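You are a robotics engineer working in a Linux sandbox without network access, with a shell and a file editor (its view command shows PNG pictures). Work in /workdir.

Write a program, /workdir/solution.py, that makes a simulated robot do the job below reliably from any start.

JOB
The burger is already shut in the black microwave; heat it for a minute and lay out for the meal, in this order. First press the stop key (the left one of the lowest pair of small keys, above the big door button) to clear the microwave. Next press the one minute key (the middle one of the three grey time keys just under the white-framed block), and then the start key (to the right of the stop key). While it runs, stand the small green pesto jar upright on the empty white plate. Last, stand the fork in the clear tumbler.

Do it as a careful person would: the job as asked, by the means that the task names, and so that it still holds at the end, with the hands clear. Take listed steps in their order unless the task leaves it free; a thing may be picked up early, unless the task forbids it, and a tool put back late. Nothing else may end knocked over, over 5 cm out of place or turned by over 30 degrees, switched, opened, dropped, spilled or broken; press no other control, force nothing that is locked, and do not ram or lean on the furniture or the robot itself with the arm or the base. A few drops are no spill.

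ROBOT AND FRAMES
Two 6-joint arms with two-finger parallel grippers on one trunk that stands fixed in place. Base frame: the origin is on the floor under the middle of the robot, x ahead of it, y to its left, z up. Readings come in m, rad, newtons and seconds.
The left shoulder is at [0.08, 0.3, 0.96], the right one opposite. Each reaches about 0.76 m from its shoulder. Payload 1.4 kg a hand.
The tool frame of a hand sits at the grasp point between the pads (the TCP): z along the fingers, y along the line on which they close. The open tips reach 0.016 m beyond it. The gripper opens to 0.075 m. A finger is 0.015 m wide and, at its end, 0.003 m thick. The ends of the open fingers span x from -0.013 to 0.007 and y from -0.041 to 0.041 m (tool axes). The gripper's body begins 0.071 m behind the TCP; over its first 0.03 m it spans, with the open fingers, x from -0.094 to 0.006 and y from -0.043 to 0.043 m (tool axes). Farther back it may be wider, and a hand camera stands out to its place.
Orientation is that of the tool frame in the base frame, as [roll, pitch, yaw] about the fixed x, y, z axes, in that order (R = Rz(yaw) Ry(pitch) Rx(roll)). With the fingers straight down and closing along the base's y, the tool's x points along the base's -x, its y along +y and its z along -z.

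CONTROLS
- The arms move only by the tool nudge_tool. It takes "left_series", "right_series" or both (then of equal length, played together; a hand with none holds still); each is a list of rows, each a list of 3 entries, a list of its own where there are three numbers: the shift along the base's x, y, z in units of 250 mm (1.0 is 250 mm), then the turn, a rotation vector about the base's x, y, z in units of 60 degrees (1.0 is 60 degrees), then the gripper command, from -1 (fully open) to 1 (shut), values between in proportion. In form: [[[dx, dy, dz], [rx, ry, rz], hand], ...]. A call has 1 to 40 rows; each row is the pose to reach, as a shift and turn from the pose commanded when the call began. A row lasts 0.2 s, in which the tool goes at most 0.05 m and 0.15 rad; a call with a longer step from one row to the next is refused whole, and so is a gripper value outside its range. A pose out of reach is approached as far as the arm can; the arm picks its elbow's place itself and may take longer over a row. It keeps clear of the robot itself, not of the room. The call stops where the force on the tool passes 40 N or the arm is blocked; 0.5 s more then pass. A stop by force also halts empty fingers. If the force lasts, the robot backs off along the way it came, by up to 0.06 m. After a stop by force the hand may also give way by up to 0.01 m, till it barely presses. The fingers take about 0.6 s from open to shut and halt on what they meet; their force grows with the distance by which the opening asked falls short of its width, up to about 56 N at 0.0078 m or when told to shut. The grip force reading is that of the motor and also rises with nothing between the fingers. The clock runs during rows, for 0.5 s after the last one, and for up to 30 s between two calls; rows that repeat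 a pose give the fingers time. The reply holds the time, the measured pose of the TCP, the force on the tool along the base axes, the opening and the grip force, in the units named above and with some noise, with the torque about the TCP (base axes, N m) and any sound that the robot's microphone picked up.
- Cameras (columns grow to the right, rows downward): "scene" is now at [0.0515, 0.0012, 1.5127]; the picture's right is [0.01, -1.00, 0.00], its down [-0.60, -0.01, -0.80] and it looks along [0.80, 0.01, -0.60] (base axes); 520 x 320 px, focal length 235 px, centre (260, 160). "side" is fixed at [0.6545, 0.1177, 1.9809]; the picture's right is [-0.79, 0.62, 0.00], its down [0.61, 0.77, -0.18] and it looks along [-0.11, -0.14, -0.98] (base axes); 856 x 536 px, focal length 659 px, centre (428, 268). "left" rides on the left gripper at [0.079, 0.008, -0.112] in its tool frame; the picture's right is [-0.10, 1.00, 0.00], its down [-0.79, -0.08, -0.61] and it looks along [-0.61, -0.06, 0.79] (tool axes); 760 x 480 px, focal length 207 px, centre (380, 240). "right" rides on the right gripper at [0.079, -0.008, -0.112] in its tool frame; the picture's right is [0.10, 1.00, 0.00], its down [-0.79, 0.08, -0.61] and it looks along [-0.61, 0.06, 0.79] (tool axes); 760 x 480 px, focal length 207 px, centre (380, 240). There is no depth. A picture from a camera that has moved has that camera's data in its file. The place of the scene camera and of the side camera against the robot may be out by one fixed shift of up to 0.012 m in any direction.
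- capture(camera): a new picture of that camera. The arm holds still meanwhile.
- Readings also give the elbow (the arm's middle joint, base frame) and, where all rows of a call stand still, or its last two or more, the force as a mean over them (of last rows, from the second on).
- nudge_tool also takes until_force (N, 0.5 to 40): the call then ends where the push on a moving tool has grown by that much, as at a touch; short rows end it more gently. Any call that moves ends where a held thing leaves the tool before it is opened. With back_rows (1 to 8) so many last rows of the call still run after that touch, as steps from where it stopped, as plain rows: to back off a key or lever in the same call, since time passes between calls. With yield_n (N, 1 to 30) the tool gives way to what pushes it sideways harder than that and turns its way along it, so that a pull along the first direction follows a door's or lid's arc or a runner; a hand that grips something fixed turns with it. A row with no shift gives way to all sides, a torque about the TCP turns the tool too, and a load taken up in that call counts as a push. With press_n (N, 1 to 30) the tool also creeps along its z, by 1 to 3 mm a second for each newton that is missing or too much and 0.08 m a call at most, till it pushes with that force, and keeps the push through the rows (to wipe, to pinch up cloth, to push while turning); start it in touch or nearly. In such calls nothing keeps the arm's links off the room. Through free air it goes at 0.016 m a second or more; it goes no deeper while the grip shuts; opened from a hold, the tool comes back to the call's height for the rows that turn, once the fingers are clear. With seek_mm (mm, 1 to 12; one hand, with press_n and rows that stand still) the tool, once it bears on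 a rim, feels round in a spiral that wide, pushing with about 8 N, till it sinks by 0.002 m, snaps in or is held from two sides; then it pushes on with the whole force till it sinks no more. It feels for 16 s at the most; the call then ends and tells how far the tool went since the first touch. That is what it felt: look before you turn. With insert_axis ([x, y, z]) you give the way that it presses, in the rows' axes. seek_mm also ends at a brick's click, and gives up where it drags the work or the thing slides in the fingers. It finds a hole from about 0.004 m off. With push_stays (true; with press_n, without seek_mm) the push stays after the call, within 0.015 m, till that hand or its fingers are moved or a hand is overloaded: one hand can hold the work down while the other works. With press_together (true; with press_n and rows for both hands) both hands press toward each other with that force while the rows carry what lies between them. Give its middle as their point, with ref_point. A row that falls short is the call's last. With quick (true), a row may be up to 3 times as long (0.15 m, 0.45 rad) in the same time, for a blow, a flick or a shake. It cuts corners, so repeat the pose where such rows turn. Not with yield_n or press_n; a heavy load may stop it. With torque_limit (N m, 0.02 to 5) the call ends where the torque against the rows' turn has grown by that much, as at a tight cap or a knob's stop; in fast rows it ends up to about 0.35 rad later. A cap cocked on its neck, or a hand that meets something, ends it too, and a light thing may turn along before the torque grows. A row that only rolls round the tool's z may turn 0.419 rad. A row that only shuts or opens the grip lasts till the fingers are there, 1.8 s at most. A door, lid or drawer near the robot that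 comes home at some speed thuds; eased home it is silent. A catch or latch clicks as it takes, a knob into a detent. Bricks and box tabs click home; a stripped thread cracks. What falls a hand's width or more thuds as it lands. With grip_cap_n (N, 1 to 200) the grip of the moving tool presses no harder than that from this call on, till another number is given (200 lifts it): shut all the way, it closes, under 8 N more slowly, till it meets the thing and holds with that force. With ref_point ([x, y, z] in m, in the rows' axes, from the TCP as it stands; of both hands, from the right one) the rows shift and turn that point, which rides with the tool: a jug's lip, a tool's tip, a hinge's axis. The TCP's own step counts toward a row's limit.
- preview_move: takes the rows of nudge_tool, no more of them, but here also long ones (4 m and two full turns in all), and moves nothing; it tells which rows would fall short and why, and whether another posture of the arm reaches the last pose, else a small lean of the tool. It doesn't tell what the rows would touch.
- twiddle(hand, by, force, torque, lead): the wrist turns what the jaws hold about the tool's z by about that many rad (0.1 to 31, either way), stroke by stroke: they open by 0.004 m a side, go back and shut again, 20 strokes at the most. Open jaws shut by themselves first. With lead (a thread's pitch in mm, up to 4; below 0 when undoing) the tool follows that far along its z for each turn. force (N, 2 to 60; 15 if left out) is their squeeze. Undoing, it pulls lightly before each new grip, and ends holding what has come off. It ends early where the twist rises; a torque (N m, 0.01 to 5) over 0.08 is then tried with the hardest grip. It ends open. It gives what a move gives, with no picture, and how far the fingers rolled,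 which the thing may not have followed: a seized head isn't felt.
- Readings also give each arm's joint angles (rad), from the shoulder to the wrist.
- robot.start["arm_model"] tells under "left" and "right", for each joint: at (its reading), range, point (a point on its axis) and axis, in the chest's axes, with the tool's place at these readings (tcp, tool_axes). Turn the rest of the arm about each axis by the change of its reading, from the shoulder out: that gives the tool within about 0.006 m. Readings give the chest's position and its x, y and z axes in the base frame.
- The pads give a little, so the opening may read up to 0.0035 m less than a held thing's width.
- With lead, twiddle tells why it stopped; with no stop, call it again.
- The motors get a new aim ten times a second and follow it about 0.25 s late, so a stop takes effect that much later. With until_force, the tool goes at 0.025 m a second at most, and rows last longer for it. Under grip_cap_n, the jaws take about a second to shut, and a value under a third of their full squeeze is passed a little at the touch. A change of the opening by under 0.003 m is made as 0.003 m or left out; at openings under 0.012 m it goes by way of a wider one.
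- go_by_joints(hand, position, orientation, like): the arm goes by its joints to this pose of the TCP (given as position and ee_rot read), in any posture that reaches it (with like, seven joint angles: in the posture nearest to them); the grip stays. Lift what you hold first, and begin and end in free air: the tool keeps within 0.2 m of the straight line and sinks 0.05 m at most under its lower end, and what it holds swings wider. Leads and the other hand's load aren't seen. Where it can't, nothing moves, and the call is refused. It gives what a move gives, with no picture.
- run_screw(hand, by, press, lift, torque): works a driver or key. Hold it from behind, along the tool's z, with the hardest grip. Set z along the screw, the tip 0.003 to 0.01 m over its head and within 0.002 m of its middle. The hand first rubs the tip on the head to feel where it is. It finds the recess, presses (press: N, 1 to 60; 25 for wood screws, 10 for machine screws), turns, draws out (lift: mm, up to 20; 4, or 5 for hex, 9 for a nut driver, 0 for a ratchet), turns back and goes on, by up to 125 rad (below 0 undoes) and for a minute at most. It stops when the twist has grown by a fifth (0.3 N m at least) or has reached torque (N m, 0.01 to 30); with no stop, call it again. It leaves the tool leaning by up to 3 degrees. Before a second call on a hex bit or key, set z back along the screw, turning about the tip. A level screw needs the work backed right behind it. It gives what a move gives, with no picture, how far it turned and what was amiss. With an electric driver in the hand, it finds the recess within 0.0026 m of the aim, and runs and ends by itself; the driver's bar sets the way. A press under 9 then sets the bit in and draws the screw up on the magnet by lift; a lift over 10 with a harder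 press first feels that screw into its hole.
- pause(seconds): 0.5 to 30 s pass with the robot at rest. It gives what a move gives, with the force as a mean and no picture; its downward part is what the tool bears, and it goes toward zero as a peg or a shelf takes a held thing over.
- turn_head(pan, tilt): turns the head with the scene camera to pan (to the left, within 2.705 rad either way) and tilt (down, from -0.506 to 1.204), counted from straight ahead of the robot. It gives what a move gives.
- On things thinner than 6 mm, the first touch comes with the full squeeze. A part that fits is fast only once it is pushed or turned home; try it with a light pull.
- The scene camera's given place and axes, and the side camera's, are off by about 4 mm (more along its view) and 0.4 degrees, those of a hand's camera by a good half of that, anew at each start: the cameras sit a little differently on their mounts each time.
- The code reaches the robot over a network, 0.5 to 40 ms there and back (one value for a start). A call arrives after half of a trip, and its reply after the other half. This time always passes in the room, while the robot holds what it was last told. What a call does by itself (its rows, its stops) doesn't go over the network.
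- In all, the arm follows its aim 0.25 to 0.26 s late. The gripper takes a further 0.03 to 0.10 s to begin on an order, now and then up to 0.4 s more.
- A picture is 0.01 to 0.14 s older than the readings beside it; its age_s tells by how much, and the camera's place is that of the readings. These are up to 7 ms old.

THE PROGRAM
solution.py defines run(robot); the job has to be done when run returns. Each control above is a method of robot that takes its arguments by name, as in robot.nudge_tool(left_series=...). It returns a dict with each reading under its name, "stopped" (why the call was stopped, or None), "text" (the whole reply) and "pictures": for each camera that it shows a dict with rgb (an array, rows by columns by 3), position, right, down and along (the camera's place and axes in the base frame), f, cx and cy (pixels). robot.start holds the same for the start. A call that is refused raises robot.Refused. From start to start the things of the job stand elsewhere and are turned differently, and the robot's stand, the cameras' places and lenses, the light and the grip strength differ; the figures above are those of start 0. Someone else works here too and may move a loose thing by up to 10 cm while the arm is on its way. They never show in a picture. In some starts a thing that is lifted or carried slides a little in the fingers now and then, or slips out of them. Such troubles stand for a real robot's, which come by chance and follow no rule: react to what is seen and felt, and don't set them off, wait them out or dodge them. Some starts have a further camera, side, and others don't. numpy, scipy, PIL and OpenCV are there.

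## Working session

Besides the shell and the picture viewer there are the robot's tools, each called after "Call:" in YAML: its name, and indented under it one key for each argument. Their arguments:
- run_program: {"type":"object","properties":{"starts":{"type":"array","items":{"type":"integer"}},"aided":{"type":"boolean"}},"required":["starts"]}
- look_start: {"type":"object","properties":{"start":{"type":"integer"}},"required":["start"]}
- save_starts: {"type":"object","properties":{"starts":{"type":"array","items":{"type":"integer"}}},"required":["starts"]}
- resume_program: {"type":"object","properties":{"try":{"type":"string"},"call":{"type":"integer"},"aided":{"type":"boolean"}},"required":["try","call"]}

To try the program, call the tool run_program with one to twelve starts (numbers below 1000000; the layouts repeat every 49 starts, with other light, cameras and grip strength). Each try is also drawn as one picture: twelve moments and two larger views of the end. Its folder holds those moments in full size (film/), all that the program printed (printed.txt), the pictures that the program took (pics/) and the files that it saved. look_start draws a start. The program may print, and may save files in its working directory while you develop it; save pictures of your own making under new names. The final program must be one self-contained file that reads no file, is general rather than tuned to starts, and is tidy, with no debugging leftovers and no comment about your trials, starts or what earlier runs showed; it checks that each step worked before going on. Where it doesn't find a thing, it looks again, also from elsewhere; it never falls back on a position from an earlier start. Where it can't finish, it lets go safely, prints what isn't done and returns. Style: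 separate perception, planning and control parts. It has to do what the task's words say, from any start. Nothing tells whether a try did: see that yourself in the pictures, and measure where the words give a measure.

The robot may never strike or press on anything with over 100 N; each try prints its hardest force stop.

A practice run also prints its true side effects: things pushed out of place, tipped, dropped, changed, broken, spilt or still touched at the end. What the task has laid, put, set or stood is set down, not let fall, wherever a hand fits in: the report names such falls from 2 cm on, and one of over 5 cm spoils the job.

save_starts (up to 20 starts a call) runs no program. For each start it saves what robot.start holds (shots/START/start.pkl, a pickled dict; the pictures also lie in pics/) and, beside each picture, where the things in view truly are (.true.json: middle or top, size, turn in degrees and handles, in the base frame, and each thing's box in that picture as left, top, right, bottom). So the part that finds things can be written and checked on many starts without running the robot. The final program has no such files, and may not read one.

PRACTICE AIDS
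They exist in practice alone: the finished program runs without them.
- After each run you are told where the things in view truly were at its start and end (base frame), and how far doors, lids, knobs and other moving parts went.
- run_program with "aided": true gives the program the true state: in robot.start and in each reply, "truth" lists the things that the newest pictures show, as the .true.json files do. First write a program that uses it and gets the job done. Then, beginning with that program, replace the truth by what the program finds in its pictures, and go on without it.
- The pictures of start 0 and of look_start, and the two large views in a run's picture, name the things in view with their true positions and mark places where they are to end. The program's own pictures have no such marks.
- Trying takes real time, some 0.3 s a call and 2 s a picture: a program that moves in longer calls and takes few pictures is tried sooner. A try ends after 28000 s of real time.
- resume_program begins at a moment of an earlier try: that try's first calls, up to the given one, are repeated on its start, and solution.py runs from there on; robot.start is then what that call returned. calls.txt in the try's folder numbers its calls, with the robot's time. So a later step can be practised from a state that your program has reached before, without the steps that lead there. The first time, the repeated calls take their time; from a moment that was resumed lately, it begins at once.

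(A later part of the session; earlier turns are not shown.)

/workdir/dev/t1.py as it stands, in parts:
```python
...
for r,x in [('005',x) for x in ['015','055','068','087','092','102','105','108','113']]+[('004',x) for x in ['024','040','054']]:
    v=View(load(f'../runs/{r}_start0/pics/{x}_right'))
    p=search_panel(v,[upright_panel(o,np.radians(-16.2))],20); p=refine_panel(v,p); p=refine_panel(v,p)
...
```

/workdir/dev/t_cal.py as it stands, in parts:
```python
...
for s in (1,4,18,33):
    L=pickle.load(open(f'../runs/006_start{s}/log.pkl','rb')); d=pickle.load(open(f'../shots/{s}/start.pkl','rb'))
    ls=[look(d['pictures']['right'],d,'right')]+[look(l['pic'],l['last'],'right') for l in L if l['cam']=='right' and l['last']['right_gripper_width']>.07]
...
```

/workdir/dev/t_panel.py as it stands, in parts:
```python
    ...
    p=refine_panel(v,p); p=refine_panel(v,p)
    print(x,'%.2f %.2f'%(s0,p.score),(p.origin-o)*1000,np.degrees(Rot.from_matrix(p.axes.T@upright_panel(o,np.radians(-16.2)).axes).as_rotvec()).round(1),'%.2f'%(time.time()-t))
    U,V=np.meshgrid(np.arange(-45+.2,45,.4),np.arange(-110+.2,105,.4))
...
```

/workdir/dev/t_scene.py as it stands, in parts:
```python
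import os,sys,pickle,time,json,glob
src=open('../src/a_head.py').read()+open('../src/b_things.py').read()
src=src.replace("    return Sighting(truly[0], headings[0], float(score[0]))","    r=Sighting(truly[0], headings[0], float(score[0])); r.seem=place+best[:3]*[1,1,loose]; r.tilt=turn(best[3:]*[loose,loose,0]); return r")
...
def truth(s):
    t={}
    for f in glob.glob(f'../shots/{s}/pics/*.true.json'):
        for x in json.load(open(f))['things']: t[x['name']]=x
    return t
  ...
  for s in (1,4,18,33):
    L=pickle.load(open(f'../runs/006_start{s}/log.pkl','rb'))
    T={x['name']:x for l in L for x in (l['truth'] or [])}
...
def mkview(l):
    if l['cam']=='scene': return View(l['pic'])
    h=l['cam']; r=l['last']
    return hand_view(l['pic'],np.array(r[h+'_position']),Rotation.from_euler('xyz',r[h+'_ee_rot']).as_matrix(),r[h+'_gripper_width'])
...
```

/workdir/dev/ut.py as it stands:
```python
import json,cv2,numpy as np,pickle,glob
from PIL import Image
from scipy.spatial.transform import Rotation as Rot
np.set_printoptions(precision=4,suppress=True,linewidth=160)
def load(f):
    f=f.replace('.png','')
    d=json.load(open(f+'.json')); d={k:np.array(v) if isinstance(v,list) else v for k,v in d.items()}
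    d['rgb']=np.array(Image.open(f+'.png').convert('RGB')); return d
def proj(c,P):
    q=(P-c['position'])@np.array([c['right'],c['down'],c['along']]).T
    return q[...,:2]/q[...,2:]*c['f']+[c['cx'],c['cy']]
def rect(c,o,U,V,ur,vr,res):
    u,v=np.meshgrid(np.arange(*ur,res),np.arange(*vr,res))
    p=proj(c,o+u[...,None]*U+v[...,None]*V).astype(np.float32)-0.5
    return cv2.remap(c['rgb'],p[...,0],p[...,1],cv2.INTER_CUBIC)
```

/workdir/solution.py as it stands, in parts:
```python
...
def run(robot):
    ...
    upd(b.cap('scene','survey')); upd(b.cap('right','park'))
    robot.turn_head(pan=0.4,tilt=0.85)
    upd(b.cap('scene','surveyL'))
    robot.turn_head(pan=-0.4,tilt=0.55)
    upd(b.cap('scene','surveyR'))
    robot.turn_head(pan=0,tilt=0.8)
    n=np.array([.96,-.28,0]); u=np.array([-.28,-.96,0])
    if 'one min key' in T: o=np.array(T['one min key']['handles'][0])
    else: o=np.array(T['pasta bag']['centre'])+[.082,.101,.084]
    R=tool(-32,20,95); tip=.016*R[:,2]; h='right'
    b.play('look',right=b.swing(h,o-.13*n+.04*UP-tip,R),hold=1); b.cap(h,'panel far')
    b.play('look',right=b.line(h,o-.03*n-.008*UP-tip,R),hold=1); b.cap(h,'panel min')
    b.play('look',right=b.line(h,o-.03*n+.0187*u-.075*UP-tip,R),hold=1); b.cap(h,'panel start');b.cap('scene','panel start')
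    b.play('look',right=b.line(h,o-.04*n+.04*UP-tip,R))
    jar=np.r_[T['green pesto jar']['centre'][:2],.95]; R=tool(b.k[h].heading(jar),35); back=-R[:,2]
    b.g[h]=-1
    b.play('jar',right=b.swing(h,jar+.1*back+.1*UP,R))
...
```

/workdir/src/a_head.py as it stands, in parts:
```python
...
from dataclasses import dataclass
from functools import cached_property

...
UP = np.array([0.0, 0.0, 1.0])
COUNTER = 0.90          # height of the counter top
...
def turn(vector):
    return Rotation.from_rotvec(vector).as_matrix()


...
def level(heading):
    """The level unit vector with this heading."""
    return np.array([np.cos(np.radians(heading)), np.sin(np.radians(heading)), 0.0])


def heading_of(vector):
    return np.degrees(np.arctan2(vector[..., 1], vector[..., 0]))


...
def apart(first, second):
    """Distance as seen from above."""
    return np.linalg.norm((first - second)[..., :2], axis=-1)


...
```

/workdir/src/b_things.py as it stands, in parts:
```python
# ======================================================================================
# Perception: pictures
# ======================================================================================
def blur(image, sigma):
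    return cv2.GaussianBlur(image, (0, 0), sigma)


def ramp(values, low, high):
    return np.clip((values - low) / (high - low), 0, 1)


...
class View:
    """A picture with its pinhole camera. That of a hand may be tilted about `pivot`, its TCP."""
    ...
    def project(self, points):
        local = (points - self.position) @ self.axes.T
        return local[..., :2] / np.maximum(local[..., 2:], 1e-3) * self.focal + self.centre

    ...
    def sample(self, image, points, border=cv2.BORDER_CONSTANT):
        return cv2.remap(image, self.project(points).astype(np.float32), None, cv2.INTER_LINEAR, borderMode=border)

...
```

View /workdir/m1.png

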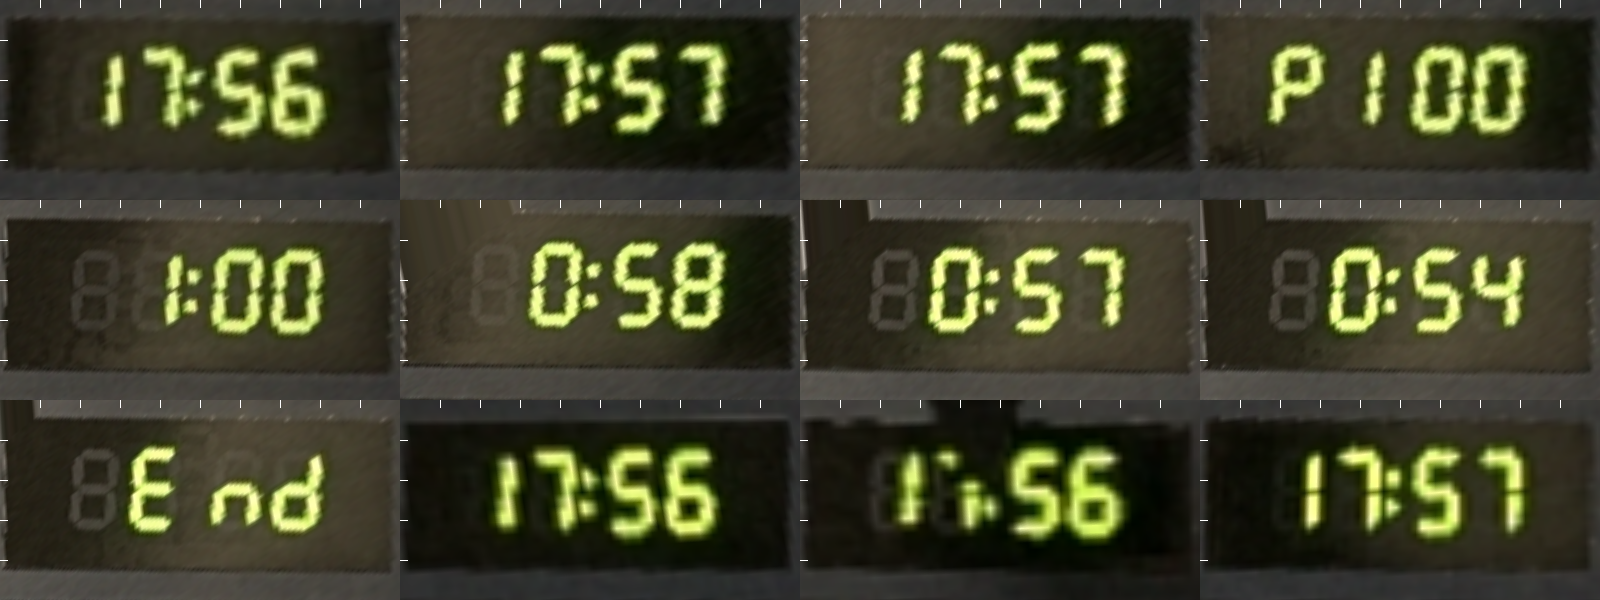

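```bash
cd /workdir/src; cat > c_panel.py <<'E'
# ======================================================================================
# Perception: the microwave's panel
# ======================================================================================

# Places on the panel are in mm: to the right of and down from the one minute key.
KEYS = {"stop": (-20.4, 69.8), "one minute": (0.0, -0.7), "start": (19.2, 69.4)}
DISPLAY_HEIGHT = 0.23       # over the counter
DIGITS = [(-13.1, -83.7), (-5.6, -83.7), (4.8, -83.7), (12.2, -83.7)]
SEGMENTS = np.array([(0.4, -4.6), (2.5, -2.3), (2.1, 2.3), (-0.4, 4.6), (-2.5, 2.3), (-2.1, -2.3), (0, 0)])
GLYPHS = {" ": "", "0": "abcdef", "1": "bc", "2": "abdeg", "3": "abcdg", "4": "bcfg", "5": "acdfg", "6": "acdefg",
          "7": "abc", "8": "abcdefg", "9": "abcdfg", "E": "adefg", "n": "ceg", "d": "bcdeg", "P": "abefg"}
PANEL_SPAN = (-40, -106, 40, 98)
PANEL_PATCHES = np.array([(u, v) for u in (-20, 20) for v in (-88, -68, -46, -27, -8, 24, 52, 72)])
PANEL_BOXES = [     # left, top, right, bottom, shade
    (-31.8, -97.3, 31.6, -69.6, 65), (-24.4, -92.4, 24, -73.8, 28),                         # display
    (-31.6, -62.6, 32, -47, 65), (-24, -58, -12, -51.4, 90), (12, -58, 27, -51.4, 90),      # top keys
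    (-31.7, -41.7, 32, -11.6, 180), (-30.1, -40.1, 30.4, -13.2, 32),                        # white-framed block
    (-31, -27.4, 31, -25.8, 150), (-10, -28, 10, -25.2, 100),
    (-27, -36.4, -13, -33, 90), (-5, -38, 6, -31, 75), (16, -38, 25, -31, 75),
    (-28, -22.5, -12, -15, 75), (-5, -22.5, 5, -15, 75), (16, -22.5, 26, -15, 75),
    (-31.6, -8, 31.6, 21.8, 65), (-26.5, -3, -15, 0.8, 100), (-4.5, -3, 5, 0.8, 100),       # time and power keys
    (15.5, -3, 27, 0.8, 100), (-11.5, 12.5, 12, 16.5, 100),
    (-32.4, 26.6, 31, 56.6, 65), (-26.5, 47.4, -6.5, 51, 95), (7.5, 47.4, 26.5, 51, 95),    # lower keys
    (-32.4, 62.2, -8.4, 77.4, 160), (-30.8, 63.8, -10, 75.8, 35), (-25, 65.4, -15.6, 74.2, 75),     # stop
    (7.2, 61.8, 31.2, 77, 160), (8.8, 63.4, 29.5, 75.2, 35), (12, 65, 26, 73.8, 75),        # start
    (16, 81.8, 30.5, 92.2, 85)]


@dataclass
class Panel:
    origin: np.ndarray
    axes: np.ndarray        # rows: right, down, inward
    score: float = 0.0

    def point(self, u, v, depth=0.0):
        return self.origin + np.stack(np.broadcast_arrays(u, v, depth), -1) @ self.axes / 1000

    def locate(self, point):
        return 1000 * self.axes @ (point - self.origin)


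def upright_panel(origin, heading):
    return Panel(origin, np.array([level(heading - 90), -UP, level(heading)]))


def panel_grid(step, pad=0):
    left, top, right, bottom = PANEL_SPAN
    return np.meshgrid(np.arange(left - pad, right + pad + 1e-6, step), np.arange(top - pad, bottom + pad + 1e-6, step))


def even_contrast(image, fine, coarse):
    detail = blur(image, fine) - blur(image, coarse)
    return detail / np.sqrt(blur(detail ** 2, 2 * coarse) + 9)


@cache
def panel_drawing(step, fine, coarse):
    u, v = panel_grid(step)
    drawing = np.full(u.shape, 20, np.float32)
    for left, top, right, bottom, shade in PANEL_BOXES:
        across = ramp(np.minimum(u - left, right - u), -step / 2, step / 2)
        drawing += (shade - drawing) * across * ramp(np.minimum(v - top, bottom - v), -step / 2, step / 2)
    return even_contrast(drawing, fine, coarse)


def best_match(image, template):
    """Where the template fits best, to a fraction of a pixel, and how well."""
    scores = cv2.matchTemplate(image, template, cv2.TM_CCOEFF_NORMED)
    row, column = np.unravel_index(scores.argmax(), scores.shape)
    place = np.array([column, row], float)
    if 0 < row < scores.shape[0] - 1 and 0 < column < scores.shape[1] - 1:
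        for axis, (a, b, c) in enumerate((scores[row, column - 1:column + 2], scores[row - 1:row + 2, column])):
            place[axis] += (a - c) / (2 * (a - 2 * b + c) - 1e-9)
    return place, float(scores[row, column])


def search_panel(view, guesses, pad):
    """The best of these guesses, each slid within its own plane by up to `pad` mm."""
    step, grey, found = 2.0, blur(view.grey, 0.6), []
    for guess in guesses:
        face = even_contrast(view.sample(grey, guess.point(*panel_grid(step, pad))), 1, 4)
        place, score = best_match(face, panel_drawing(step, 1, 4))
        found.append(Panel(guess.point(*(place * step - pad)), guess.axes, score))
    return max(found, key=lambda panel: panel.score)


def find_panel(view):
    """The panel from afar, under its glowing display; None if there is no such glow."""
    red, green, blue = np.moveaxis(view.rgb, 2, 0)
    glow = (green > 1.4 * blue + 10) & (green > red) & (green > 80) & (cv2.medianBlur(view.rgb.astype(np.uint8), 15)[..., 1] < 80)
    guesses = []
    for pixel in cv2.connectedComponentsWithStats(cv2.dilate(glow.astype(np.uint8), np.ones((3, 5))))[3][1:]:
        ray = view.ray(pixel)
        origin = view.position + ray * (COUNTER + DISPLAY_HEIGHT - view.position[2]) / ray[2] + DIGITS[0][1] / 1000 * UP
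        if ray[2] < 0 and apart(origin, view.position) < 1.05:
            guesses += [upright_panel(origin, heading_of(ray) + slant) for slant in (-25, 0, 25)]
    return search_panel(view, guesses, 16) if guesses else None


def refine_panel(view, panel):
    """Fits all six degrees of freedom to the places where the panel's patches show from near."""
    step, half = 0.5, 32
    drawing = panel_drawing(step, 2, 10)
    for pad in (6, 2):
        face = even_contrast(view.sample(view.grey, panel.point(*panel_grid(step, pad))), 1.5, 10)
        wide = half + 2 * int(pad / step)
        matches = [best_match(face[y - half:y + wide, x - half:x + wide], drawing[y - half:y + half, x - half:x + half])
                   for x, y in ((PANEL_PATCHES - PANEL_SPAN[:2]) / step).astype(int)]
        pixels = view.project(panel.point(*(PANEL_PATCHES + [place * step - pad for place, _ in matches]).T))
        weights = ramp(np.array([score for _, score in matches]), 0.35, 0.75)

        def moved(change, start=panel):
            return Panel(start.origin + change[:3] / 1000, start.axes @ turn(change[3:] / 100).T)

        def misfit(change):
            errors = view.project(moved(change).point(*PANEL_PATCHES.T)) - pixels
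            return np.r_[(errors * weights[:, None]).ravel(), 0.01 * change]

        panel = moved(least_squares(misfit, np.zeros(6), loss="cauchy", f_scale=0.7).x)
        fitting = np.linalg.norm(view.project(panel.point(*PANEL_PATCHES.T)) - pixels, axis=1) < 1.5
        panel.score = float(np.mean(weights * fitting))
    return panel


def track_panel(view, panel):
    """The panel in a hand's picture, from a place that may be a few centimetres and degrees off."""
    fit = refine_panel(view, panel)
    if fit.score < 0.7:
        heading = heading_of(panel.axes[2])
        guesses = [upright_panel(panel.point(0, 0, depth), heading + slant)
                   for depth in range(-48, 49, 12) for slant in (-24, -12, 0, 12, 24)]
        found = refine_panel(view, refine_panel(view, search_panel(view, guesses, 60)))
        fit = max(fit, found, key=lambda candidate: candidate.score)
    return fit


def read_display(view, panel):
    """The four characters that the display shows, without the colon."""
    lit = np.array([[segment in segments for segment in "abcdefg"] for segments in GLYPHS.values()])
    shifts = np.stack(np.meshgrid(*[np.linspace(-1.2, 1.2, 9)] * 2), -1).reshape(-1, 1, 2)
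    spots = shifts + (np.array(DIGITS)[:, None] + SEGMENTS).reshape(-1, 2)
    glow = view.sample(view.rgb[..., 1] - 0.7 * view.rgb[..., 2], panel.point(spots[..., 0], spots[..., 1]))
    glow = ramp(glow, np.percentile(glow, 5), np.percentile(glow, 98) + 1).reshape(-1, 4, 1, 7)
    errors = ((glow - lit) ** 2).sum(axis=3)
    best = errors[errors.min(axis=2).sum(axis=1).argmin()]
    return "".join(list(GLYPHS)[index] for index in best.argmin(axis=1))


E
sed -i 's/from functools import cached_property/from functools import cache, cached_property/' a_head.py
cd ../dev; sed -i "s#+open('../src/b_things.py').read()#+open('../src/b_things.py').read()+open('../src/c_panel.py').read()#" t_scene.py
cat > t_pan2.py <<'E'
from t_scene import *
from ut import load
o=np.array([0.796,-0.308,1.046])
for r,x in [('005',x) for x in ['015','055','068','087','092','102','105','108','113']]+[('004',x) for x in ['024','040','054']]:
    v=View(load(f'../runs/{r}_start0/pics/{x}_right')); t=time.time()
    p=track_panel(v,upright_panel(o+[.02,-.02,.01],-26)); t1=time.time(); p=track_panel(v,p)
    print(x,'%.2f'%p.score,repr(read_display(v,p)),'%.2f %.2f'%(t1-t,time.time()-t1),end=' | ')
print()
for s in (1,4,18,33):
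    L=pickle.load(open(f'../runs/006_start{s}/log.pkl','rb'))
    p=find_panel(mkview(L[0])); print(s,p.origin*1000,'%.0f %.2f'%(heading_of(p.axes[2]),p.score),end=' ')
    for l in L:
        if l['tag'].startswith('panel') and l['cam']=='right':
            v=mkview(l); p=track_panel(v,p); print('|',p.origin*1000,'%.0f %.2f'%(heading_of(p.axes[2]),p.score),read_display(v,p),end=' ')
    print()
for s in range(60):
    T=truth(s); v=View(pickle.load(open(f'../shots/{s}/start.pkl','rb'))['pictures']['scene']); t=time.time(); p=find_panel(v)
    c=np.array(T['pasta bag']['centre'])+[.082,.101,.084] if 'pasta bag' in T else o
    print(s,p and '%.2f %.0f %.0f'%(p.score,np.linalg.norm(p.origin-c)*1000,heading_of(p.axes[2])),end=' | ')
print(time.time()-t)
E
export OMP_NUM_THREADS=1 OPENBLAS_NUM_THREADS=1; python t_pan2.py
```

```text
015 0.95 '1756' 1.42 0.22 | 055 0.84 '1757' 0.26 0.22 | 068 0.91 '1757' 0.31 0.22 | 087 0.89 'P100' 1.32 0.21 | 092 0.93 ' 100' 1.21 0.21 | 102 0.85 ' 058' 1.24 0.21 | 105 0.87 ' 057' 1.33 0.22 | 108 0.91 ' 054' 1.47 0.29 | 113 0.91 ' End' 1.53 0.22 | 024 0.94 '1756' 1.46 0.22 | 040 0.71 '1156' 1.33 0.23 | 054 0.95 '1757' 1.32 0.22 | 
1 [ 815.53   -323.3484 1044.5115] -23 0.61 | [ 799.2715 -303.6458 1025.4228] -16 0.92 1756 | [ 802.6182 -306.3486 1030.7591] -16 0.92 1756 | [ 806.3287 -304.6395 1029.1675] -16 0.94 1756 
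4 [ 766.0869 -307.21   1044.3064] -24 0.75 | [ 745.3056 -302.5405 1045.923 ] -16 0.95 1756 | [ 744.8804 -308.772  1046.2887] -17 0.97 1756 | [ 743.8764 -311.1577 1046.9193] -16 0.91 1756 
18 [ 806.3977 -420.85   1045.5499] -29 0.59 | [ 796.194  -413.1302 1068.9579] -16 0.93 1756 | [ 793.2148 -415.3122 1063.9887] -16 0.94 1756 | [ 788.5195 -416.8916 1064.1519] -16 0.90 1756 
33 [ 733.9843 -398.7441 1046.6081] -30 0.56 | [ 744.9    -414.7197 1067.4698] -16 0.92 1756 | [ 742.5574 -417.0372 1063.2297] -16 0.94 1756 | [ 738.8357 -416.8784 1062.9125] -16 0.90 1756 
0 0.59 23 -23 | 1 0.61 25 -24 | 2 0.69 6 -23 | 3 0.66 7 -26 | 4 0.64 19 -23 | 5 0.67 24 -22 | 6 0.57 123 -29 | 7 0.59 106 -29 | 8 0.67 20 -23 | 9 0.72 9 -23 | 10 0.71 13 -21 | 11 0.75 15 -23 | 12 0.66 19 -24 | 13 0.44 18 -27 | 14 0.66 23 -25 | 15 0.75 7 -22 | 16 0.51 8 -27 | 17 0.58 14 -30 | 18 0.61 114 -28 | 19 0.65 20 -24 | 20 0.62 7 -24 | 21 0.62 7 -25 | 22 0.63 96 -27 | 23 0.66 23 -23 | 24 0.59 26 -27 | 25 0.60 104 -29 | 26 0.71 9 -23 | 27 0.64 20 -22 | 28 0.67 7 -23 | 29 0.64 101 -29 | 30 0.46 18 -28 | 31 0.65 23 -23 | 32 0.61 28 -30 | 33 0.55 18 -29 | 34 0.61 7 -23 | 35 0.61 11 -30 | 36 0.70 4 -22 | 37 0.72 3 -23 | 38 0.69 13 -22 | 39 0.63 7 -22 | 40 0.67 14 -23 | 41 0.60 17 -24 | 42 0.48 8 -27 | 43 0.73 18 -23 | 44 0.69 10 -22 | 45 0.77 11 -23 | 46 0.69 15 -22 | 47 0.72 9 -24 | 48 0.68 28 -22 | 49 0.64 3 -23 | 50 0.65 7 -22 | 51 0.71 9 -24 | 52 0.64 8 -26 | 53 0.60 14 -25 | 54 0.75 14 -23 | 55 0.60 109 -29 | 56 0.57 122 -29 | 57 0.65 30 -24 | 58 0.62 11 -23 | 59 0.73 15 -23 | 0.11103367805480957
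```

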